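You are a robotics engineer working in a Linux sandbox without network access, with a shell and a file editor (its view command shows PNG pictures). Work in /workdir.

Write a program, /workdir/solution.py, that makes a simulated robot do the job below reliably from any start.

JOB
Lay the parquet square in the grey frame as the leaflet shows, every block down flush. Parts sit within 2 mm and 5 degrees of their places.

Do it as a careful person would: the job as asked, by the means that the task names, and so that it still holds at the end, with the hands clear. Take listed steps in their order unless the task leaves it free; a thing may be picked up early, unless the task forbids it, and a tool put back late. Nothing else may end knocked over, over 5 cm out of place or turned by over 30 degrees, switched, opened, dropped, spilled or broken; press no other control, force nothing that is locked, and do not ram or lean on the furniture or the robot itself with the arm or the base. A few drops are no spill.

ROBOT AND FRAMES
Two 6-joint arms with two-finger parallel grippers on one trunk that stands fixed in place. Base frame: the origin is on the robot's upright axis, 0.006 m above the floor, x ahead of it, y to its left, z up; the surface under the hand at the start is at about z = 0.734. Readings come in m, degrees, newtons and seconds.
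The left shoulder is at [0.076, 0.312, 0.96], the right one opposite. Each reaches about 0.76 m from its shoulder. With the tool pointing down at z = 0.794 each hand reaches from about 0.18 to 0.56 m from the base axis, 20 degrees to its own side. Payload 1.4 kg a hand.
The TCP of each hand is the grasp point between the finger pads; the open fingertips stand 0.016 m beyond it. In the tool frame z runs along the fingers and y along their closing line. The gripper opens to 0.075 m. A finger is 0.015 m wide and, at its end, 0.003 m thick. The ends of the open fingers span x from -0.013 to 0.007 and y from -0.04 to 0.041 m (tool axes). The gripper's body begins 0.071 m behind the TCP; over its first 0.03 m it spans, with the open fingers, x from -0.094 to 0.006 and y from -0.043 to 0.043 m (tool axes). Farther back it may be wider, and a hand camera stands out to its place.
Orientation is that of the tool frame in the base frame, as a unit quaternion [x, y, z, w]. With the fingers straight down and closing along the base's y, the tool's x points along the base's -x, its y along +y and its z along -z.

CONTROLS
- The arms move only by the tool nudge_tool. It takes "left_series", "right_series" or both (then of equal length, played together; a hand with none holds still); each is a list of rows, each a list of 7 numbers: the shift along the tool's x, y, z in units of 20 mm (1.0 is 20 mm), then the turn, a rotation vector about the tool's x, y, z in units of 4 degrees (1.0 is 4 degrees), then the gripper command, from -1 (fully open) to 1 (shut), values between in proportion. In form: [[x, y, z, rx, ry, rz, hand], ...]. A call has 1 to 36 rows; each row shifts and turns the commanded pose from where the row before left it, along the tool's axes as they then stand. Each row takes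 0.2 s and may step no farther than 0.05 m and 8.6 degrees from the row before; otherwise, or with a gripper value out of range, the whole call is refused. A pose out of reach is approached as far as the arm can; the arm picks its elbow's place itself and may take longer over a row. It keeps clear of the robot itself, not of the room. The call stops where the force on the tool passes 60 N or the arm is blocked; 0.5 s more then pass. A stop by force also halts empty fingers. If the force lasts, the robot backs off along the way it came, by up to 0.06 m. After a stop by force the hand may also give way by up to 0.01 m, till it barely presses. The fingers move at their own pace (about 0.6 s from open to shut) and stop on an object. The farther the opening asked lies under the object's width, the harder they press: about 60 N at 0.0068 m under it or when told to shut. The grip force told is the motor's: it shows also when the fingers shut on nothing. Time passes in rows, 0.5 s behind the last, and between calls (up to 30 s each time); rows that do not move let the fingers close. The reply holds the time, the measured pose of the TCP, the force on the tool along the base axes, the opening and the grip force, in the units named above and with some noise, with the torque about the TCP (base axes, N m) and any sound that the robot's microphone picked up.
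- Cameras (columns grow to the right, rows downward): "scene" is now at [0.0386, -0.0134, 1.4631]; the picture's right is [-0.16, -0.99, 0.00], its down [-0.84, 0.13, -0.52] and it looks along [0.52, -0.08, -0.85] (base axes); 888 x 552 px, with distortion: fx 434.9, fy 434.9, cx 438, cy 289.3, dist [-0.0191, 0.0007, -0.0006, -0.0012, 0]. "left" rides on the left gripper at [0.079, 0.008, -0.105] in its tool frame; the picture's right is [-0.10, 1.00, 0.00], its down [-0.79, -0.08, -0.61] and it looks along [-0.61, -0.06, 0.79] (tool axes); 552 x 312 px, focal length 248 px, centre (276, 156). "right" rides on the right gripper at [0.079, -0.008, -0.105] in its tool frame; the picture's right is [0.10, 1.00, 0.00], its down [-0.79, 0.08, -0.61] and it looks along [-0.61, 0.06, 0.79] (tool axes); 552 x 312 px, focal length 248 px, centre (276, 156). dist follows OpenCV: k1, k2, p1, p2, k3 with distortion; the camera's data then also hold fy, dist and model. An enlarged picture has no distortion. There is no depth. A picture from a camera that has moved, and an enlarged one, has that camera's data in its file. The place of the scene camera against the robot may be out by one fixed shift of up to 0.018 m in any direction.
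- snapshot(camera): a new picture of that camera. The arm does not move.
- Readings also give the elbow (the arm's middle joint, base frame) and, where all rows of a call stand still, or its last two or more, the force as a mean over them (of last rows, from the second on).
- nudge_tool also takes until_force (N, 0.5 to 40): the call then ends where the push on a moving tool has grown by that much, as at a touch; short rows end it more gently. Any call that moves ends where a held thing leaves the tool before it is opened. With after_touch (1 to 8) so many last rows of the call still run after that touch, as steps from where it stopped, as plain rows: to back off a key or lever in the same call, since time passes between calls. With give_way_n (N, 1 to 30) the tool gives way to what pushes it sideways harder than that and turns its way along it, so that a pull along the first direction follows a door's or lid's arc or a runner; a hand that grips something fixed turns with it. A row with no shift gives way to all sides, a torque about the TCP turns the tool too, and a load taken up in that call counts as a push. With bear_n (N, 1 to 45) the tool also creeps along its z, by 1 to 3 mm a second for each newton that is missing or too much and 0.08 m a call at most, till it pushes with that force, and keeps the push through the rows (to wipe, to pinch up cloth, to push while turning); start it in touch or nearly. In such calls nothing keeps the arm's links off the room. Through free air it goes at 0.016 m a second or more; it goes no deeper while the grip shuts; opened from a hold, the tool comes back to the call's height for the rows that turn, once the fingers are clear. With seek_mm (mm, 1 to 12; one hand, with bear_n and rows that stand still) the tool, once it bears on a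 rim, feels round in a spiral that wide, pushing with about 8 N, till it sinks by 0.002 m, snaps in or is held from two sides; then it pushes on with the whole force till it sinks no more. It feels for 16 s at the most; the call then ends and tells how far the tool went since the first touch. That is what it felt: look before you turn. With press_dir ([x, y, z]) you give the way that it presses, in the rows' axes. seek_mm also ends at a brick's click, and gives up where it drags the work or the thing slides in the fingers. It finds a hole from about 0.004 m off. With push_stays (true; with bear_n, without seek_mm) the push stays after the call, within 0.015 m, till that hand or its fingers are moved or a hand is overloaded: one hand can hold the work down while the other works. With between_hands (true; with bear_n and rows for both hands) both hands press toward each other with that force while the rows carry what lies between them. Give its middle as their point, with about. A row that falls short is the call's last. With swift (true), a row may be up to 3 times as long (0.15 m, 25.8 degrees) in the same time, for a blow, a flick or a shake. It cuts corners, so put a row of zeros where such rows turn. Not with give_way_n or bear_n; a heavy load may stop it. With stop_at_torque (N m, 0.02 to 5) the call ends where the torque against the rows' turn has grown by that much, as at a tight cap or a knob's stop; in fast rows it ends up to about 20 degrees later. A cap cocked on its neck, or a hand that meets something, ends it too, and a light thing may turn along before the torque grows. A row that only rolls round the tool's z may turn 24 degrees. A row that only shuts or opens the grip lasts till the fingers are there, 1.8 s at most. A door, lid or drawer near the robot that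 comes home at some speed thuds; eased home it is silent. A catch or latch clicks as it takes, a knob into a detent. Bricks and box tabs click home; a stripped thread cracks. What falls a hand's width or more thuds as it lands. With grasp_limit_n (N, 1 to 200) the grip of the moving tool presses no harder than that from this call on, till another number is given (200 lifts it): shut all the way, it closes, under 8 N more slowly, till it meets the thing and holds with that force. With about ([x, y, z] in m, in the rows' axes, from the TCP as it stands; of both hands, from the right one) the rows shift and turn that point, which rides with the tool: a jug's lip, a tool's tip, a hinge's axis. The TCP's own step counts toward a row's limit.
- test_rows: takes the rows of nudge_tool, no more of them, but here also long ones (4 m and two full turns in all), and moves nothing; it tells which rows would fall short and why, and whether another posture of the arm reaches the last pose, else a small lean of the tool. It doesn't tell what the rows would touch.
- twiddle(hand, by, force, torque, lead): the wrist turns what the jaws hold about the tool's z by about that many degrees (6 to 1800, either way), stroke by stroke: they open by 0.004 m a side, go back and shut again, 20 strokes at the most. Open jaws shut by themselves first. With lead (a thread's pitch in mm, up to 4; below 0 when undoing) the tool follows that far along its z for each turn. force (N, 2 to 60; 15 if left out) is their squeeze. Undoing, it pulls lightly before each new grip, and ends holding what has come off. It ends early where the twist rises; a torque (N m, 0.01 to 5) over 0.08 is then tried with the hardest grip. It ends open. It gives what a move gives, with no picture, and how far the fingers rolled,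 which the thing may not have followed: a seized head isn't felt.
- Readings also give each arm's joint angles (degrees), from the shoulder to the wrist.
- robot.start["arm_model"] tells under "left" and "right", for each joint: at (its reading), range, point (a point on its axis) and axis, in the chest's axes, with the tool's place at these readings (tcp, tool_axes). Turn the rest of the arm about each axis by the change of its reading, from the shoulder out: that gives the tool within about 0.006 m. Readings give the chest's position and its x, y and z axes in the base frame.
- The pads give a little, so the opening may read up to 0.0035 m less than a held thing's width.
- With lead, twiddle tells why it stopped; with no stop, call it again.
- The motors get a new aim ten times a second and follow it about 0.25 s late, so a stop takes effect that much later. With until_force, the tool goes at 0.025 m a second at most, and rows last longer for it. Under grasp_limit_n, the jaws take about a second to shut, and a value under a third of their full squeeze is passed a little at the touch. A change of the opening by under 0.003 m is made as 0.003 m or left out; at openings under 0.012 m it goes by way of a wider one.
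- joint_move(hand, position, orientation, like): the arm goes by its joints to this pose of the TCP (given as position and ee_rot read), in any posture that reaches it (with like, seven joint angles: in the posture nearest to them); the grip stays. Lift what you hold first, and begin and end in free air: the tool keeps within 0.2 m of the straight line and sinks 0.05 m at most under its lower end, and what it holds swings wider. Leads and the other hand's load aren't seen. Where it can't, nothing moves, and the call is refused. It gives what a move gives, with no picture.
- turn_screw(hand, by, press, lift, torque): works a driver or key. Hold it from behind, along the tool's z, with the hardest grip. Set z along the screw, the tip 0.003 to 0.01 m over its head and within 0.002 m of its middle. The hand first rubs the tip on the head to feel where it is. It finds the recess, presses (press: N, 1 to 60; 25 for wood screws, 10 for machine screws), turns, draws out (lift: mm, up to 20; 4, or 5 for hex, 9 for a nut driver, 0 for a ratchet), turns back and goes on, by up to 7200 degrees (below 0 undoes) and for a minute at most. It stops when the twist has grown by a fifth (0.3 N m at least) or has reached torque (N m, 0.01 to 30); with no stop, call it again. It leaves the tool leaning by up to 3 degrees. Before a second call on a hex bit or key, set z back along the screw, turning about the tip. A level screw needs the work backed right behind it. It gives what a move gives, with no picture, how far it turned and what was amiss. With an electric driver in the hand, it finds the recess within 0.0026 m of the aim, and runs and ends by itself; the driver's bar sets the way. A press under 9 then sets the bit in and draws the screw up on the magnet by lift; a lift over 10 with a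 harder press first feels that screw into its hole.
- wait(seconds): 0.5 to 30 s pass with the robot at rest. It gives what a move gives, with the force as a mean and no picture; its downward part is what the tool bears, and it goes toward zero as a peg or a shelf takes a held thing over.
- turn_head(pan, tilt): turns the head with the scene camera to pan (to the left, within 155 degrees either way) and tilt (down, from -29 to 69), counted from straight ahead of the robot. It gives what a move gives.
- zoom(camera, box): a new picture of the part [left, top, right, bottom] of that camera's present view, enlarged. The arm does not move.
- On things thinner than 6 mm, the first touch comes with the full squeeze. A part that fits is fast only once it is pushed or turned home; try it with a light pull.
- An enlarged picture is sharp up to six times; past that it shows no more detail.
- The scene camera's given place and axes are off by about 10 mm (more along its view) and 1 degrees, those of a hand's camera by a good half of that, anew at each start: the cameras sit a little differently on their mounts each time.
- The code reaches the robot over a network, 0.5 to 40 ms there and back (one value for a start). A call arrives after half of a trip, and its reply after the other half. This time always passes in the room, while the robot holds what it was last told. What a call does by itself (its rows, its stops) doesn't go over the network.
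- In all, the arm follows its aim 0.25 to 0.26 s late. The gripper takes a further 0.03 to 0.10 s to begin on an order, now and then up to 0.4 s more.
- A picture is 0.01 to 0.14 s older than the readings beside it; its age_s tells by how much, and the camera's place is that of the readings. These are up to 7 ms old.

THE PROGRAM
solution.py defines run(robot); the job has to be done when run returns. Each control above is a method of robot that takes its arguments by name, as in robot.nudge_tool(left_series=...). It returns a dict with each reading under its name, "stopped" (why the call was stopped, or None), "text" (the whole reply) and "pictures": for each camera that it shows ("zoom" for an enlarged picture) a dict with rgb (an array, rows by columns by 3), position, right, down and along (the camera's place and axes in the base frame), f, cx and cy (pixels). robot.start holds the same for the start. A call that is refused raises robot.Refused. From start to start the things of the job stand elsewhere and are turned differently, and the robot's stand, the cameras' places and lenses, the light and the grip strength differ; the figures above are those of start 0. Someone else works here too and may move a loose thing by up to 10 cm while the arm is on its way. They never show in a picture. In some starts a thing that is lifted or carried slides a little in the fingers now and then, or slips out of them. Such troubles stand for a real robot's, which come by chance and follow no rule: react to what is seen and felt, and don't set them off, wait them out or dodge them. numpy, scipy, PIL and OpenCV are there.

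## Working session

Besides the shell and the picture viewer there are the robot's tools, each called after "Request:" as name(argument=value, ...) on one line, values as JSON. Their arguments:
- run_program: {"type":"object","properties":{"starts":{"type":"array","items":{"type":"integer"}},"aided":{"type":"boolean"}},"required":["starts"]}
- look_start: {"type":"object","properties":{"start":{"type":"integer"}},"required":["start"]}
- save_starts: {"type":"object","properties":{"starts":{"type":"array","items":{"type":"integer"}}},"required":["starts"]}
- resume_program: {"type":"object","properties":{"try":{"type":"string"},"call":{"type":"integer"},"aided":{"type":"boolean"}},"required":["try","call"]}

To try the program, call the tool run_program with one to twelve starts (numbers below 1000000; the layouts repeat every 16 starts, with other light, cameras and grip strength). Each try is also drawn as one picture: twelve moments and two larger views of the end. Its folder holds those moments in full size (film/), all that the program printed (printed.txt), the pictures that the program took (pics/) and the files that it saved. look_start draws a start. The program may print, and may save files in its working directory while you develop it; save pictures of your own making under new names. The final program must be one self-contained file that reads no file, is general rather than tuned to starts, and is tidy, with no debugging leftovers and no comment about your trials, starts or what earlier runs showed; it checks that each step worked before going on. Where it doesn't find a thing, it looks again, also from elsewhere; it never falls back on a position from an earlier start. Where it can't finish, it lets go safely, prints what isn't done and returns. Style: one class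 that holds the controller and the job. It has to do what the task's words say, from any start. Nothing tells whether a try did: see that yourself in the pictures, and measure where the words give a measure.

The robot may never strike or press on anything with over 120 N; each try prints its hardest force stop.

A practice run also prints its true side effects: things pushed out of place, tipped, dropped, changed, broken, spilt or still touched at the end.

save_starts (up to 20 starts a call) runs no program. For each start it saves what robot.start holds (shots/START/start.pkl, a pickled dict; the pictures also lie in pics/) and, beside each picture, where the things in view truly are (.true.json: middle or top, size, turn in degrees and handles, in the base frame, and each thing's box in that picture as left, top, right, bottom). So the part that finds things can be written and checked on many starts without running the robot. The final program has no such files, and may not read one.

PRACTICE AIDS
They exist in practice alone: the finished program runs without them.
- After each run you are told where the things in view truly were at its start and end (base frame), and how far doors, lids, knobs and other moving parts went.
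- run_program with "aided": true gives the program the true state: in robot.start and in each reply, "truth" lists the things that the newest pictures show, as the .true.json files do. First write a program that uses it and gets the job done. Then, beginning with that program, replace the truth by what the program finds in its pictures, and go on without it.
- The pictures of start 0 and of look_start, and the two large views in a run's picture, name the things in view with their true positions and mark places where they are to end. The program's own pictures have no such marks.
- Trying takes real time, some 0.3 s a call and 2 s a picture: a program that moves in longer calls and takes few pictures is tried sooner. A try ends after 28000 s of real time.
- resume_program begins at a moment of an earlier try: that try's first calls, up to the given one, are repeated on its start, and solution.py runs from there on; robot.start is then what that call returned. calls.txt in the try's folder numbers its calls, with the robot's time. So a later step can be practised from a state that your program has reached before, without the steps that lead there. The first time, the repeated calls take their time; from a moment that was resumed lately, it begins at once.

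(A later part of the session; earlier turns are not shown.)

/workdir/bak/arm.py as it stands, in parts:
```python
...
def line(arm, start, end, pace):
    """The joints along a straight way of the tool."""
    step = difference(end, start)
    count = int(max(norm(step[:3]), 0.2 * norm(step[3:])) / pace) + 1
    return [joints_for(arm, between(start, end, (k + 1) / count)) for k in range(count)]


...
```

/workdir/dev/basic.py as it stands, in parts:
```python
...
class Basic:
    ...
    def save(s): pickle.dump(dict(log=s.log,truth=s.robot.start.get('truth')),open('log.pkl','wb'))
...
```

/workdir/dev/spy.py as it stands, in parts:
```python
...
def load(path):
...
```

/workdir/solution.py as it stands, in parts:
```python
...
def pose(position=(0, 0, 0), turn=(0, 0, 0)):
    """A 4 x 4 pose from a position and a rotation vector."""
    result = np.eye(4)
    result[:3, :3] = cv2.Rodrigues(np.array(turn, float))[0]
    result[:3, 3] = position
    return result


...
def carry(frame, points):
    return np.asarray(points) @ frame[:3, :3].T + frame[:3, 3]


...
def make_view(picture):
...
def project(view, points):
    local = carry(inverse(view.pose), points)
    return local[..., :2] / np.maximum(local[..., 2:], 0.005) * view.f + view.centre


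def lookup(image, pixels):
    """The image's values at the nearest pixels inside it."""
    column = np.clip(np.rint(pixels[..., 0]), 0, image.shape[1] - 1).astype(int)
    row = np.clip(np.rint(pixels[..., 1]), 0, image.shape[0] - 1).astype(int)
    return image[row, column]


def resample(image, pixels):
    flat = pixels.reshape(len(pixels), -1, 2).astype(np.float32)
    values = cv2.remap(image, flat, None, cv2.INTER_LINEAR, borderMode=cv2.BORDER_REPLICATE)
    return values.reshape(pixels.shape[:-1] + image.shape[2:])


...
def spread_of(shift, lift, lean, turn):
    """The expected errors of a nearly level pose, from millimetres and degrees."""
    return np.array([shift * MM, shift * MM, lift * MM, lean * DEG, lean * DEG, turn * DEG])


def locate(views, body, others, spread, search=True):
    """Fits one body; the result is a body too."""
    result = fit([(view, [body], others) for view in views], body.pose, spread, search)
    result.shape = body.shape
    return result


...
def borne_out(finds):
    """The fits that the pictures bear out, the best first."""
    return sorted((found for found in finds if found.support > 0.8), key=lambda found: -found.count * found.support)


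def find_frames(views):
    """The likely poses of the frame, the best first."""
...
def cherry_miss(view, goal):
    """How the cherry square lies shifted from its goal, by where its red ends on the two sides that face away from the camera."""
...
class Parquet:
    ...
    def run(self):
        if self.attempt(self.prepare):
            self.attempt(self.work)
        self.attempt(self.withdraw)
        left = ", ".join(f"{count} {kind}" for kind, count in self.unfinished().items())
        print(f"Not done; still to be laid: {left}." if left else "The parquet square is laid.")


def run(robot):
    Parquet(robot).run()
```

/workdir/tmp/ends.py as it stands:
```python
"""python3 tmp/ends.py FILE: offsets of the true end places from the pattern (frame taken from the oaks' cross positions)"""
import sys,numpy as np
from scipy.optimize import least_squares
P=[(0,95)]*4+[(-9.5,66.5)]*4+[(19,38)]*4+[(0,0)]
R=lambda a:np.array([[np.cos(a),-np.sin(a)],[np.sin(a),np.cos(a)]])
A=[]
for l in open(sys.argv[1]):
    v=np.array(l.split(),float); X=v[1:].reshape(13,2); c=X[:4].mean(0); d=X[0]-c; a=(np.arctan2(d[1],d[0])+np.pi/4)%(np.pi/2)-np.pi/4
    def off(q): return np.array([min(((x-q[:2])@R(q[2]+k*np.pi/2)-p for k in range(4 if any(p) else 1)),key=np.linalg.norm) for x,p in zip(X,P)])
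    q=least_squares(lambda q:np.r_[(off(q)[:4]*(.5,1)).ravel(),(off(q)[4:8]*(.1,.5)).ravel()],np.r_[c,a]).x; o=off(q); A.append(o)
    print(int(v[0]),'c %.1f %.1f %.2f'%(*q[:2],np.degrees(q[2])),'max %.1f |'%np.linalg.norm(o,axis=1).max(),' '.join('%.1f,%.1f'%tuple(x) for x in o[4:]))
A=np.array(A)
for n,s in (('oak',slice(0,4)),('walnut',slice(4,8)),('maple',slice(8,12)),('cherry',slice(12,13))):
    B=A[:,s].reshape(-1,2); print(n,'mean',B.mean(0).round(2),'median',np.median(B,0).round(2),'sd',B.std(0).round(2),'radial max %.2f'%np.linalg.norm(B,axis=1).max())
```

View /workdir/tmp/fine_ends.png

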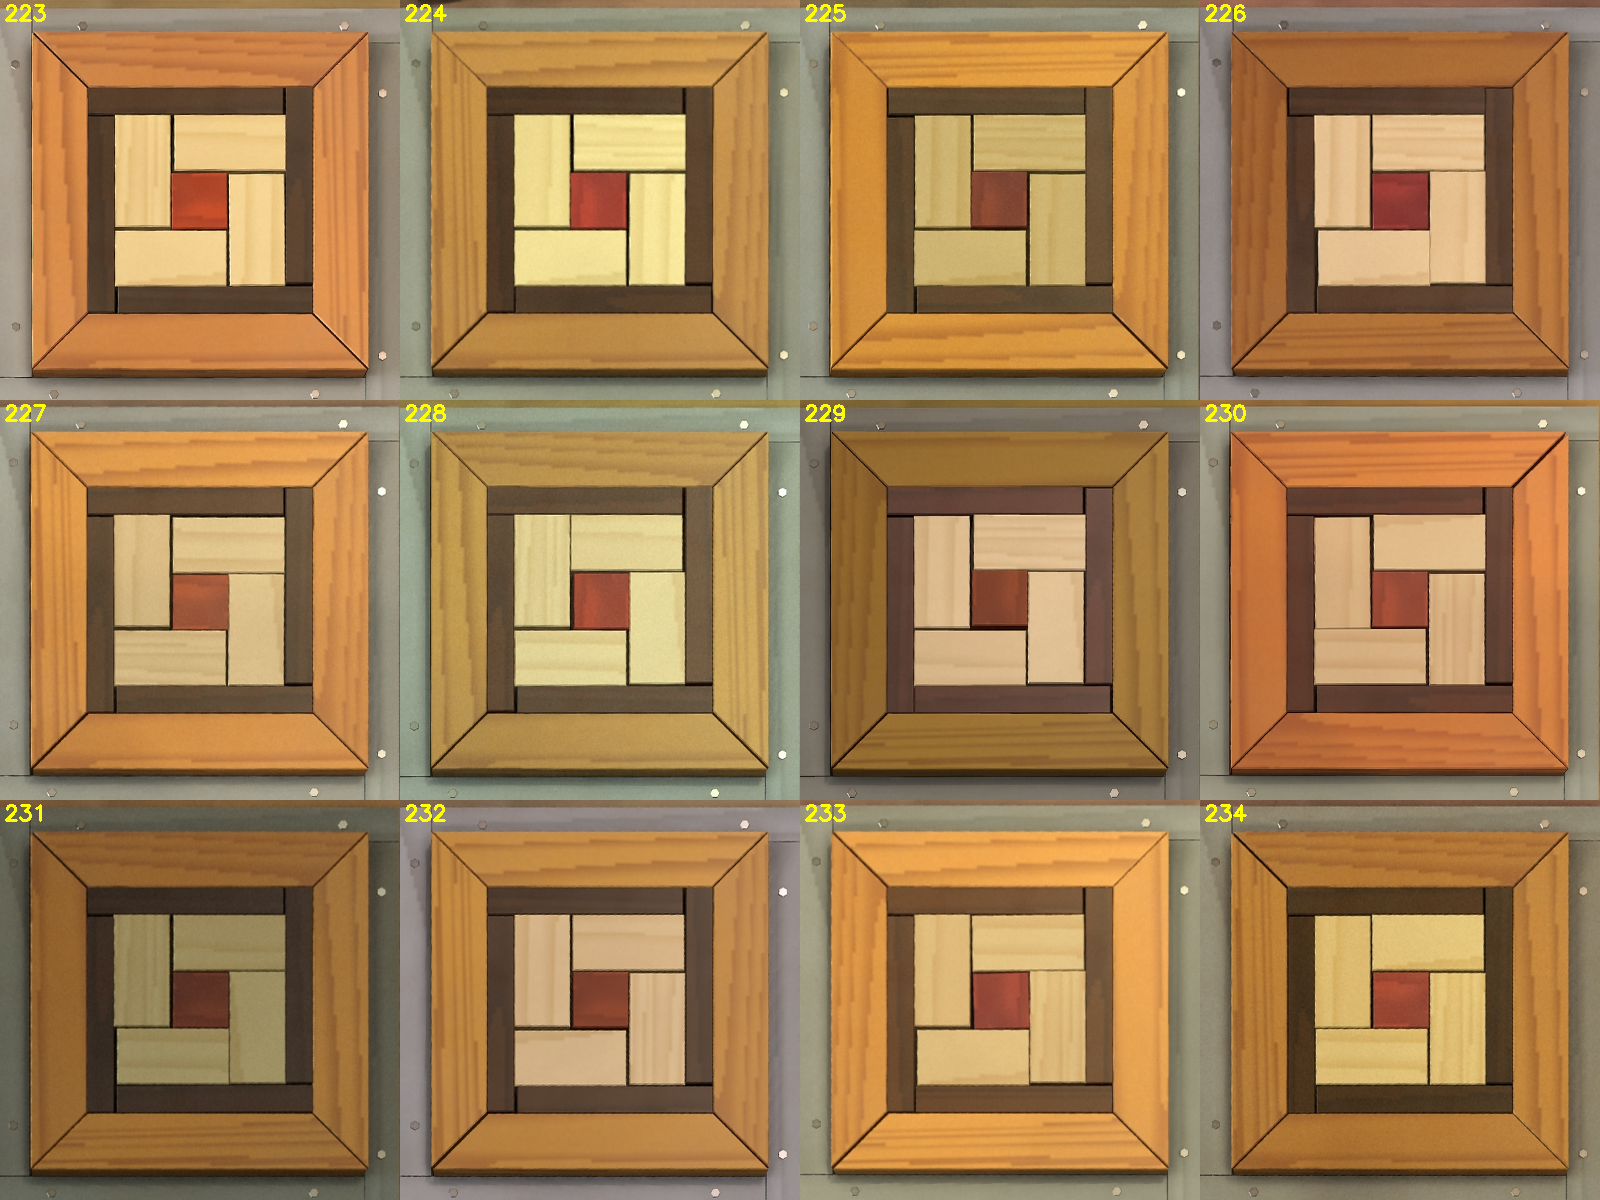

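```bash
cd /workdir && ls tmp | grep -i "cher\|^e0\|ends" ; ls -d runs/0{28,35,38,39,40,41}_* | wc -l; cat > tmp/cher2.py <<'EOF'
"""collects the last cherry close-up of each run, with the frame fitted in the empty-frame close-up"""
import sys, json, glob, os, pickle, numpy as np, cv2
sys.path.insert(0,'/workdir')
import solution as S
from PIL import Image
def meta(p): return json.load(open(p[:-4]+'.json'))
def pic(p):
    d=meta(p); d['rgb']=np.array(Image.open(p).convert('RGB')); return d
out=pickle.load(open('tmp/cher2.pkl','rb')) if os.path.exists('tmp/cher2.pkl') else {}
for d in sys.argv[1:]:
    z=sorted(glob.glob(d+'/pics/*_zoom.png'))
    if len(z)<20: print(d,'few'); continue
    new=int(d.split('/')[1][:3])>=40
    ps=z[3:6] if new else z[2:4]
    vs=[S.make_view(pic(p)) for p in ps]
    fs=S.find_frames(vs[:1])
    for v in vs[1:]:
        for search in (True,False): fs=[S.locate([v],f,[],S.spread_of(4,8,1,1),search) for f in fs]
        fs=S.borne_out(fs)
    goal=fs[0].pose@S.pose((0,0,S.THICK))
    shots=[]
    for p in z[-16:]:
        v=S.make_view(pic(p))
        if v.pose[2,3]<1.3: continue
        px=S.project(v,goal[:3,3])
        if np.abs(px/v.hidden.shape[::-1]-0.5).max()>0.15: continue
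        c=S.lookup(cv2.blur(v.image,(15,15)),px)
        if c[0]>1.4*c[1] and v.f>1.3*vs[-1].f: shots.append(p)
    out[d]=dict(goal=goal,shots=shots,hands=[sorted(glob.glob(d+f'/pics/*_{h}.png'))[-1] for h in ('left','right')])
    print(d,[(p[-12:-9],(S.cherry_miss(S.make_view(pic(p)),goal)@goal[:3,:2]*1000).round(1).tolist()) for p in shots],flush=True)
pickle.dump(out,open('tmp/cher2.pkl','wb'))
EOF
python3 tmp/cher2.py runs/0{35,38,39,40,41}_*
```

```text
e039.txt
e040.txt
e041.txt
ends.pkl
ends.py
ends028.txt
ends035.txt
ends038.txt
fine_ends.png
72
runs/035_start40 [('448', [-0.1, -0.5])]
runs/035_start41 [('444', [-1.5, -3.0]), ('447', [-1.1, -0.6]), ('450', [0.1, -1.4]), ('453', [-1.7, -0.9]), ('456', [2.8, -0.4]), ('463', [0.6, -2.2])]
runs/035_start42 [('454', [1.2, -1.3]), ('490', [-0.4, -1.0])]
runs/035_start43 [('530', [-0.9, -2.1]), ('533', [-2.6, 0.9]), ('540', [0.1, 1.0])]
runs/035_start44 [('437', [-2.6, -2.4]), ('440', [-2.5, -1.2]), ('446', [-0.3, 0.9])]
runs/035_start45 [('531', [2.7, 0.5]), ('534', [-0.3, 1.8]), ('537', [-2.8, 1.6]), ('544', [1.5, -1.6]), ('556', [1.5, -1.7]), ('567', [1.5, -1.6]), ('578', [1.5, -1.6])]
runs/035_start46 [('468', [0.0, 0.9])]
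runs/035_start47 [('492', [-1.5, -0.9]), ('495', [-1.8, 1.0]), ('498', [-2.4, 3.0]), ('506', [0.2, 0.7])]
runs/035_start48 [('442', [-3.0, -1.1]), ('449', [1.4, -1.2]), ('485', [1.3, -0.1])]
runs/035_start49 [('535', [-2.6, -2.8]), ('538', [0.5, -2.8]), ('542', [-2.7, -1.6]), ('548', [1.4, 0.4])]
runs/035_start50 [('435', [0.0, 0.4]), ('438', [1.3, 0.1]), ('441', [-2.1, -3.0]), ('449', [1.3, -1.5]), ('494', [1.2, -1.3]), ('510', [1.2, -1.3]), ('531', [1.2, -1.3])]
runs/035_start51 [('588', [-2.3, -2.8]), ('591', [-1.7, -2.3]), ('594', [-2.4, -1.4]), ('600', [-0.5, -1.2])]
runs/038_start52 [('448', [-3.0, 3.0]), ('451', [-3.0, 3.0]), ('462', [1.5, 0.3])]
runs/038_start53 [('539', [0.1, -1.8]), ('545', [-2.8, 0.0]), ('552', [-0.9, -0.9])]
runs/038_start54 [('462', [-2.1, 1.7]), ('465', [-0.2, 1.9]), ('468', [-0.5, -1.2]), ('474', [1.2, -0.9]), ('508', [1.1, 0.4])]
runs/038_start55 [('543', [-3.0, -2.1]), ('546', [-3.0, -2.2]), ('556', [-1.3, 0.8]), ('580', [-0.2, 0.5])]
runs/038_start56 [('470', [-2.2, -2.7]), ('473', [2.4, -2.6]), ('476', [-0.6, -1.8]), ('484', [-0.7, -1.4]), ('511', [-0.6, -1.3])]
runs/038_start57 [('486', [-2.7, 1.0]), ('489', [1.1, 1.8]), ('496', [0.0, 1.0])]
runs/038_start58 [('409', [0.5, -1.4]), ('453', [0.5, -0.1])]
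runs/038_start59 [('505', [-1.5, -2.6]), ('508', [-1.9, -1.2]), ('511', [-2.6, -1.5]), ('514', [-2.4, -1.3]), ('517', [2.3, 0.8]), ('525', [-0.2, -1.2])]
runs/038_start60 [('483', [-2.3, -2.5]), ('486', [2.6, -2.5]), ('489', [-1.1, -0.5]), ('495', [-0.3, 0.1])]
runs/038_start61 [('489', [-0.1, 1.0]), ('492', [-3.0, 0.3]), ('499', [-0.2, -1.8]), ('547', [0.9, -0.7])]
runs/038_start62 [('515', [1.0, 1.0]), ('559', [1.1, 0.9]), ('600', [1.0, 0.8])]
runs/038_start63 [('494', [-1.9, 0.7]), ('497', [-2.7, 1.6]), ('500', [0.5, 3.0]), ('507', [1.2, -1.0]), ('537', [1.4, 1.3]), ('574', [0.2, 0.5])]
runs/039_start200 [('496', [2.5, -2.3]), ('499', [-1.8, 0.3]), ('507', [0.4, -0.4])]
runs/039_start201 [('585', [2.6, 2.6]), ('588', [2.0, 0.1]), ('591', [-1.8, 0.2]), ('598', [0.5, -1.4])]
runs/039_start202 [('469', [0.1, -0.8])]
runs/039_start203 [('524', [-2.5, -0.5]), ('528', [0.6, 0.9]), ('535', [-1.0, -0.1])]
runs/039_start204 [('432', [2.2, -2.7]), ('435', [0.3, -1.3]), ('441', [0.9, -0.8])]
runs/039_start205 [('572', [-1.4, 2.4]), ('575', [-2.7, 0.7]), ('578', [0.2, 2.2]), ('585', [-0.5, -1.8]), ('625', [0.2, -1.1])]
runs/039_start206 [('478', [0.2, 0.1])]
runs/039_start207 [('446', [-1.0, 0.8]), ('449', [0.4, 0.9]), ('452', [-0.0, 2.5]), ('459', [0.1, 0.8])]
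runs/039_start208 few
runs/039_start209 [('588', [-1.0, 1.3]), ('591', [-0.6, -2.1]), ('594', [-1.8, -2.4]), ('597', [-2.2, -2.6]), ('600', [1.6, -1.0]), ('603', [1.9, -2.5]), ('606', [-0.4, -1.4]), ('612', [-0.4, 0.1])]
runs/039_start210 [('474', [-2.6, 1.8]), ('477', [1.1, 0.0]), ('484', [0.0, 1.2])]
runs/039_start211 [('416', [2.1, -2.5]), ('420', [-0.1, -1.8]), ('423', [-0.9, -1.5]), ('429', [-1.3, 0.9]), ('447', [-0.2, 0.3])]
runs/040_start208 [('618', [1.2, 1.3]), ('668', [1.2, 1.3]), ('730', [1.2, 1.1]), ('797', [0.4, 0.8])]
runs/040_start212 [('631', [-3.0, 3.0]), ('634', [-3.0, -2.8]), ('645', [-1.2, 0.0])]
runs/040_start213 [('503', [2.5, -2.6]), ('506', [-2.5, -1.8]), ('509', [-1.9, -1.3]), ('516', [0.5, 1.0])]
runs/040_start214 [('439', [-0.5, -2.7]), ('442', [2.1, -1.3]), ('445', [-2.2, -2.6]), ('448', [-1.8, -1.5]), ('451', [-2.4, -1.7]), ('454', [1.9, -2.6]), ('457', [-1.6, -1.2]), ('463', [-0.9, 0.4])]
runs/040_start215 [('524', [-3.0, -2.6]), ('527', [-3.0, -2.4]), ('538', [-0.8, 0.9])]
runs/040_start216 [('507', [0.0, -2.3]), ('510', [-1.3, -2.0]), ('513', [-1.6, -1.2]), ('520', [0.9, 0.6])]
runs/040_start217 [('492', [1.8, 2.6]), ('495', [0.8, 2.8]), ('498', [0.9, -3.0]), ('506', [0.3, -0.5])]
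runs/040_start218 [('495', [-0.7, 0.4])]
runs/040_start219 [('547', [-0.8, -2.6]), ('550', [-2.0, -2.3]), ('553', [1.6, 2.2]), ('560', [0.0, -1.3])]
runs/040_start220 [('708', [-1.6, 0.8]), ('715', [0.6, 1.1])]
runs/040_start221 [('582', [-2.4, 1.5]), ('585', [-2.7, 1.0]), ('588', [-3.0, -0.3]), ('595', [-0.1, -0.3])]
runs/040_start222 [('498', [1.2, -0.6])]
runs/041_start223 [('467', [-0.9, -0.3]), ('470', [-2.2, 0.0]), ('474', [0.6, 1.4]), ('481', [-0.2, 0.5])]
runs/041_start224 [('604', [-0.1, 1.1])]
runs/041_start225 [('559', [0.3, -1.2]), ('562', [0.5, -2.6]), ('568', [1.2, -1.2]), ('613', [1.1, 0.5])]
runs/041_start226 [('519', [-2.3, 0.8]), ('522', [-1.5, 1.1]), ('525', [0.9, 0.9]), ('532', [-0.6, -0.6])]
runs/041_start227 [('525', [1.3, -1.6]), ('528', [-1.1, -1.4]), ('531', [-1.0, -2.2]), ('538', [-1.4, -0.5]), ('557', [-1.3, -0.4])]
runs/041_start228 [('482', [-3.0, -2.5]), ('492', [-0.3, -1.0])]
runs/041_start229 [('443', [2.7, -2.6]), ('446', [-1.8, 1.5]), ('450', [0.1, -1.1]), ('453', [0.5, -2.2]), ('456', [-2.1, -2.2]), ('463', [0.6, 1.7]), ('499', [1.5, -0.1])]
runs/041_start230 [('440', [-1.3, -2.4]), ('444', [0.2, -1.1]), ('447', [-1.1, -2.3]), ('453', [1.2, -0.6])]
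runs/041_start231 [('513', [0.0, -1.8]), ('516', [1.6, -2.6]), ('527', [0.4, -1.1])]
runs/041_start232 [('459', [1.3, -2.3]), ('462', [-0.1, -2.7]), ('472', [1.0, -0.9])]
runs/041_start233 [('744', [0.7, 0.6]), ('747', [2.6, 1.9]), ('750', [2.8, 0.2]), ('758', [0.7, 1.2]), ('781', [-0.5, -1.2])]
runs/041_start234 [('527', [1.3, -1.4]), ('578', [0.2, -1.1])]
```

```bash
cd /workdir && cat > tmp/cher3.py <<'EOF'
import sys, json, pickle, numpy as np, cv2
sys.path.insert(0,'/workdir')
import solution as S
from PIL import Image
def pic(p):
    d=json.load(open(p[:-4]+'.json')); d['rgb']=np.array(Image.open(p).convert('RGB')); return d
D=pickle.load(open('tmp/cher2.pkl','rb'))
tiles=[]
for a in sys.argv[1:]:
    name,k=a.split(':'); d=D['runs/'+name]; v=S.make_view(pic(d['shots'][int(k)]))
    g=np.linspace(-0.026,0.026,521); P=np.stack(np.meshgrid(-g,-g,[-0.001],indexing='ij'),-1)[:,:,0]
    t=S.resample(v.image,S.project(v,S.carry(d['goal'],P))).astype(np.uint8).copy()
    for s in (-1,1):
        c=int(round(260+s*188.5))
        for m in (150,260,370):
            cv2.line(t,(c,m-6),(c,m+6),(0,255,255)); cv2.line(t,(m-6,c),(m+6,c),(0,255,255))
    cv2.putText(t,a+' '+str((S.cherry_miss(v,d['goal'])@d['goal'][:3,:2]*1000).round(1)),(4,20),0,0.7,(0,0,255),2); tiles.append(t)
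while len(tiles)%3: tiles.append(0*tiles[0])
Image.fromarray(np.concatenate([np.concatenate(tiles[k:k+3],1) for k in range(0,len(tiles),3)])).save('tmp/cherry_tiles.png')
EOF
python3 tmp/cher3.py 041_start227:-2 041_start227:-1 041_start233:-1 041_start228:-1 035_start45:-1 039_start206:-1
cat > tmp/cher4.py <<'EOF'
import sys, json, pickle, subprocess, numpy as np
sys.path.insert(0,'/workdir')
import solution as S
from PIL import Image
def pic(p):
    d=json.load(open(p[:-4]+'.json')); d['rgb']=np.array(Image.open(p).convert('RGB')); return d
D=pickle.load(open('tmp/cher2.pkl','rb'))
T={}
for r,f in (('035','ends035'),('038','ends038'),('039','e039'),('040','e040'),('041','e041')):
    for l in subprocess.run(['python3','tmp/ends.py',f'tmp/{f}.txt'],capture_output=True,text=True).stdout.splitlines():
        if '|' in l: T[f'runs/{r}_start{l.split()[0]}']=np.array(l.split()[-1].split(','),float)
pickle.dump(T,open('tmp/cher_truth.pkl','wb'))
E=[]
for d,t in T.items():
    m=S.cherry_miss(S.make_view(pic(D[d]['shots'][-1])),D[d]['goal'])@D[d]['goal'][:3,:2]*1000
    E.append(np.r_[m,t])
    if np.abs(m-t).max()>0.65: print(d,m.round(1),t)
E=np.array(E); print(len(E),'mean',(E[:,:2]-E[:,2:]).mean(0).round(2),'sd',(E[:,:2]-E[:,2:]).std(0).round(2),'slope truth on measure',[np.polyfit(E[:,k],E[:,2+k],1).round(2) for k in (0,1)])
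EOF
python3 tmp/cher4.py
```

```text
runs/035_start41 [ 0.6 -2.2] [ 0.3 -1. ]
runs/035_start43 [0.1 1. ] [-0.7  1.3]
runs/035_start50 [ 1.2 -1.3] [ 0.5 -1.8]
runs/039_start202 [ 0.1 -0.8] [-0.5  0.2]
runs/039_start205 [ 0.2 -1.1] [ 0.4 -0.4]
runs/039_start206 [0.2 0.1] [-0.6 -0.4]
runs/039_start210 [0.  1.2] [0.4 0.4]
runs/040_start222 [ 1.2 -0.6] [ 0.3 -0.4]
runs/041_start227 [-1.3 -0.4] [-1.9 -1.2]
58 mean [ 0.2 -0.1] sd [0.38 0.42] slope truth on measure [array([ 0.97, -0.2 ]), array([0.88, 0.08])]
```

View /workdir/tmp/cherry_tiles.png

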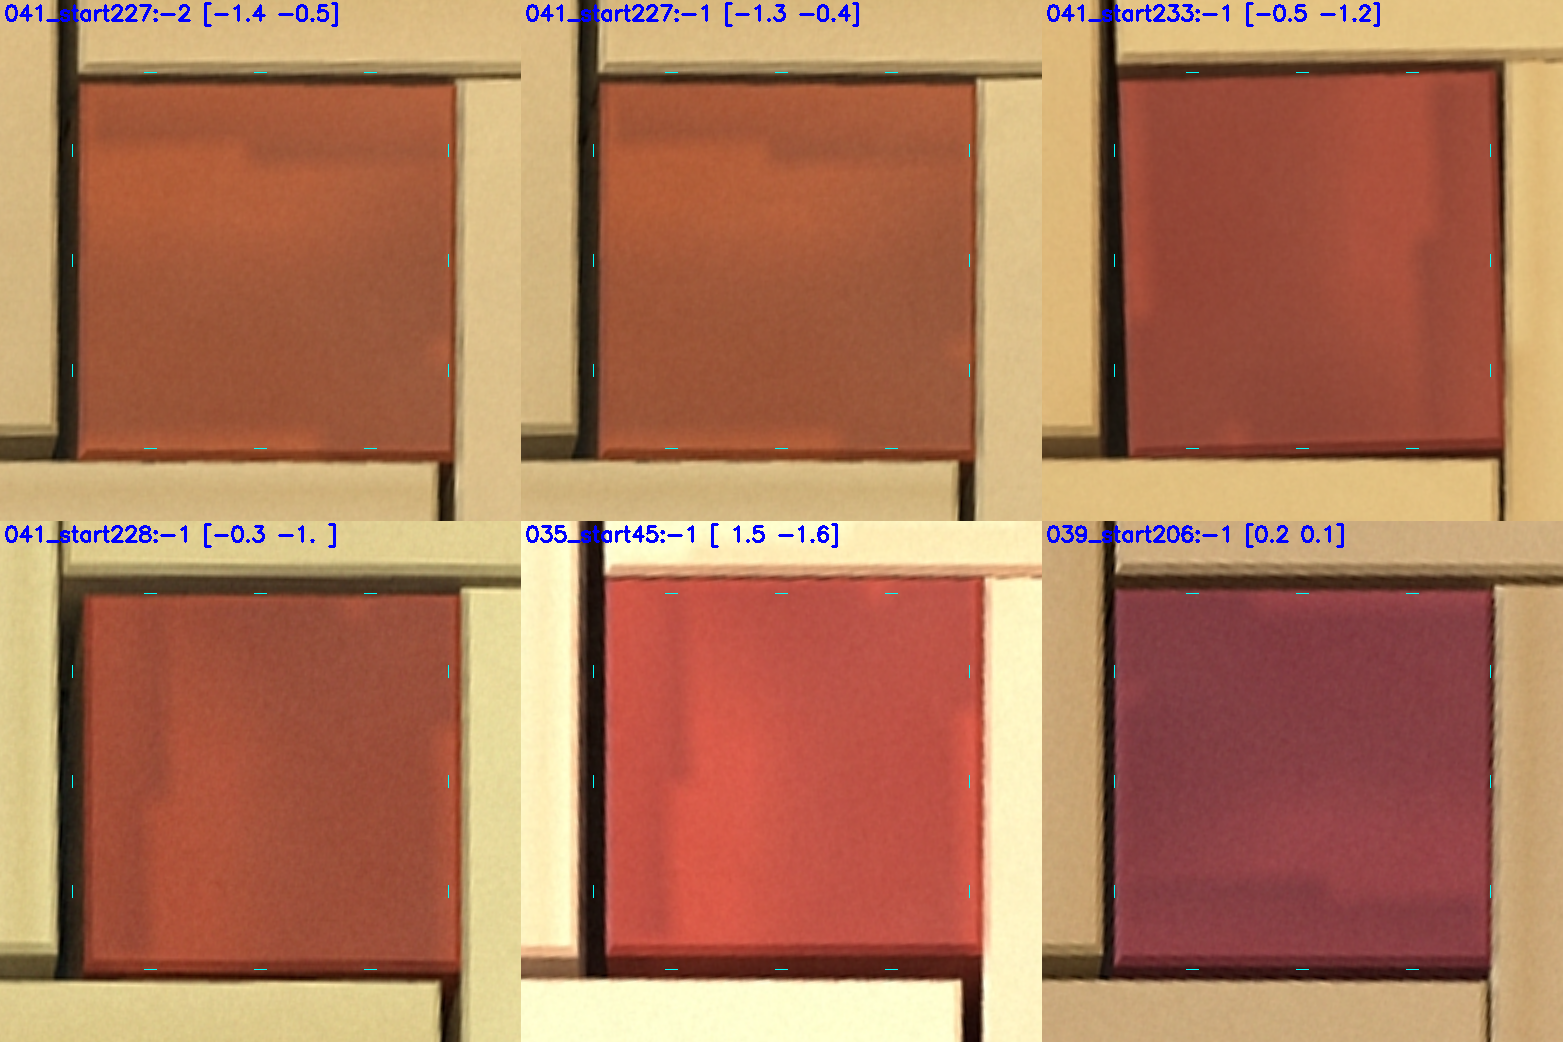

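```bash
cd /workdir && cat > tmp/strip233.py <<'EOF'
import sys, json, glob, numpy as np, cv2
from PIL import Image
d=sys.argv[1]
z=sorted(glob.glob(d+'/pics/*_zoom.png')); ref=json.load(open(z[-1][:-4]+'.json'))
tiles=[]
for p in z:
    m=json.load(open(p[:-4]+'.json'))
    if abs(m['f']-ref['f'])<1 and abs(m['cx']-ref['cx'])<1:
        im=np.array(Image.open(p).convert('RGB')); h,w=im.shape[:2]; c=(w-int(1.25*h))//2
        t=cv2.resize(im[:,max(c,0):w-max(c,0)],(250,200),interpolation=cv2.INTER_AREA); cv2.putText(t,p[-12:-9],(2,16),0,0.6,(0,0,255),2); tiles.append(t)
print(len(tiles))
while len(tiles)%6: tiles.append(0*tiles[0])
Image.fromarray(np.concatenate([np.concatenate(tiles[k:k+6],1) for k in range(0,len(tiles),6)])).save('tmp/strip233.png')
EOF
python3 tmp/strip233.py runs/041_start233; grep -n "print(\|open(\|TODO\|debug\|truth" solution.py; grep -n -i "#.*\(start\|trial\|run \)\|\"\"\".*\(trial\|earlier\)" solution.py; grep -c "^class " solution.py; cmp solution.py runs/040_start208/solution.py && cmp solution.py runs/041_start234/solution.py && echo unchanged
```

```text
36
561:def footprint(body):
774:    return hull(np.r_[footprint(block), footprint(placed(block, goal))])
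1296:        return [footprint(body) for body in [Record(shape=rail, pose=self.frame.pose) for rail in FRAME.rails] + blocks]
1338:        others = [footprint(other) for other in self.laid()]
1341:            outline = footprint(placed(block, slot @ pose((0, -short - 0.02, 0))))
1447:            blocked = any(apart(swept(block, goal), other) < min(apart(footprint(block), other), 0) - MM for other in others)
1459:        others = [other for other in self.outlines(self.laid()) if apart(footprint(placed(block, target)), other) < 6 * MM]
1466:            spare = np.array([apart(footprint(placed(block, at(step))), other) - play for other in others]) / MM
1649:            if other is not blocks[chosen] and apart(footprint(other), needed) < 0.012:
1673:        self.ground = hull(np.concatenate([footprint(body) for body in [self.frame] + self.blocks]))
1710:            print("The robot refused:", refusal)
1720:        print(f"Not done; still to be laid: {left}." if left else "The parquet square is laid.")
1
unchanged
```

View /workdir/tmp/strip233.png

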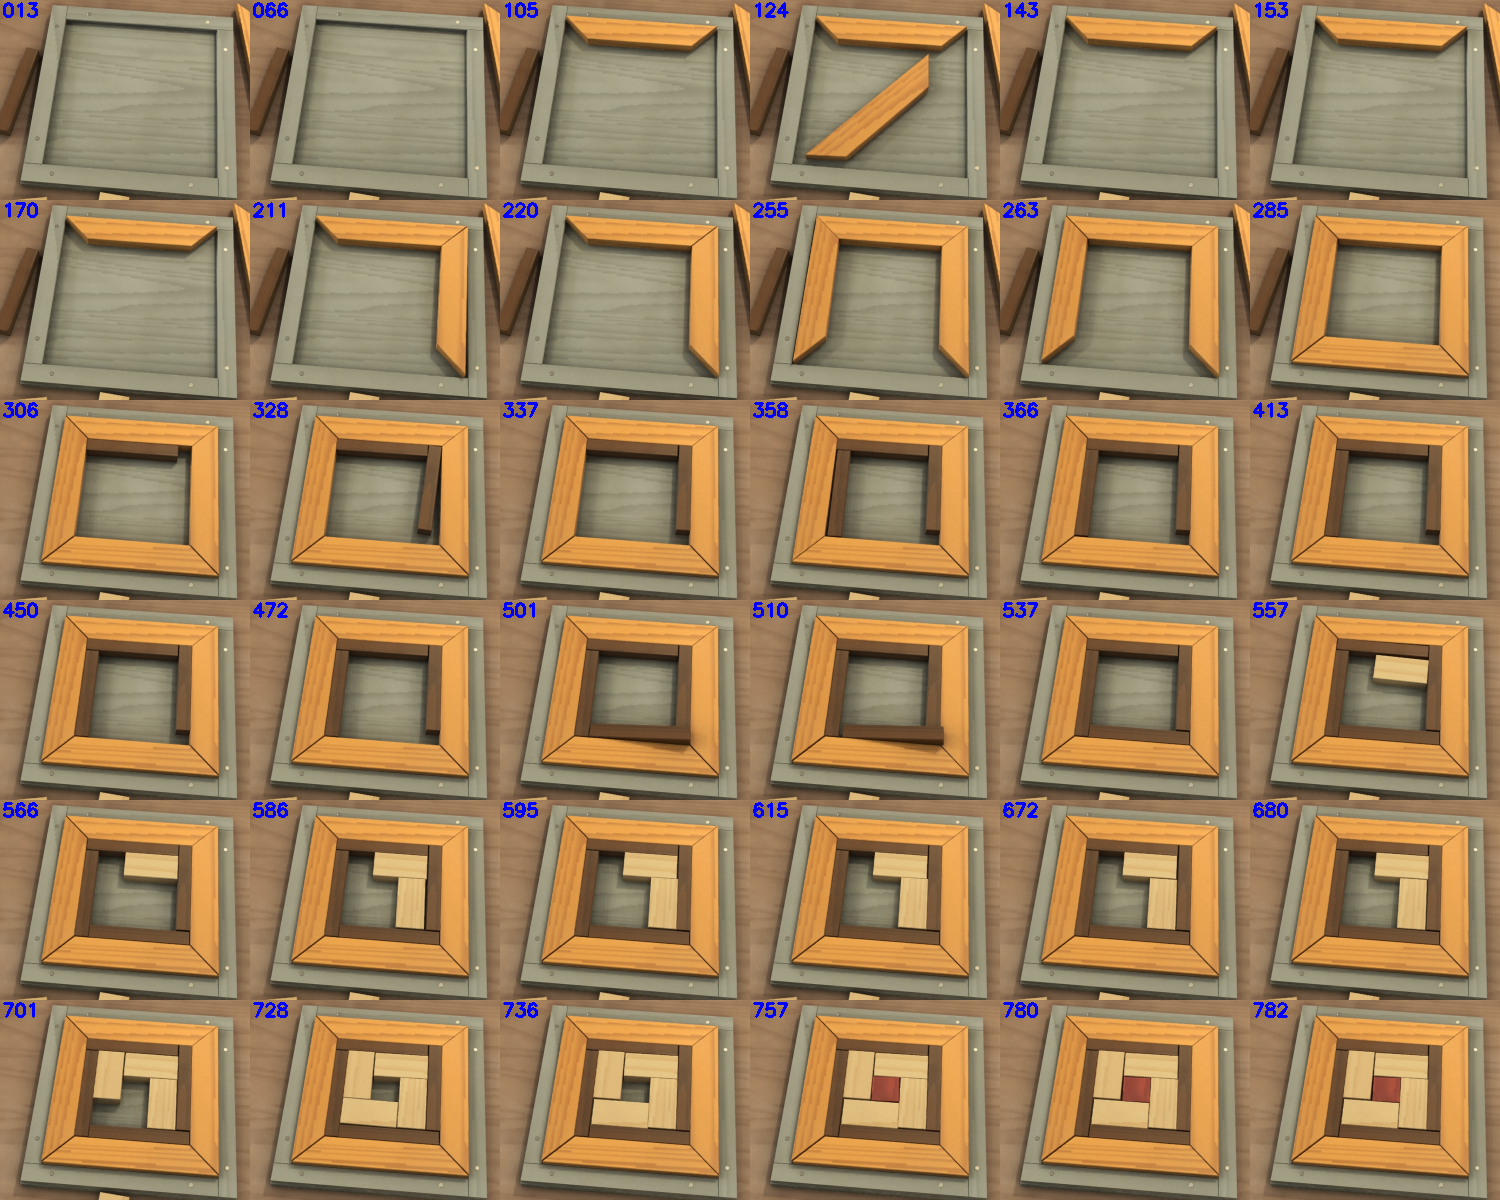

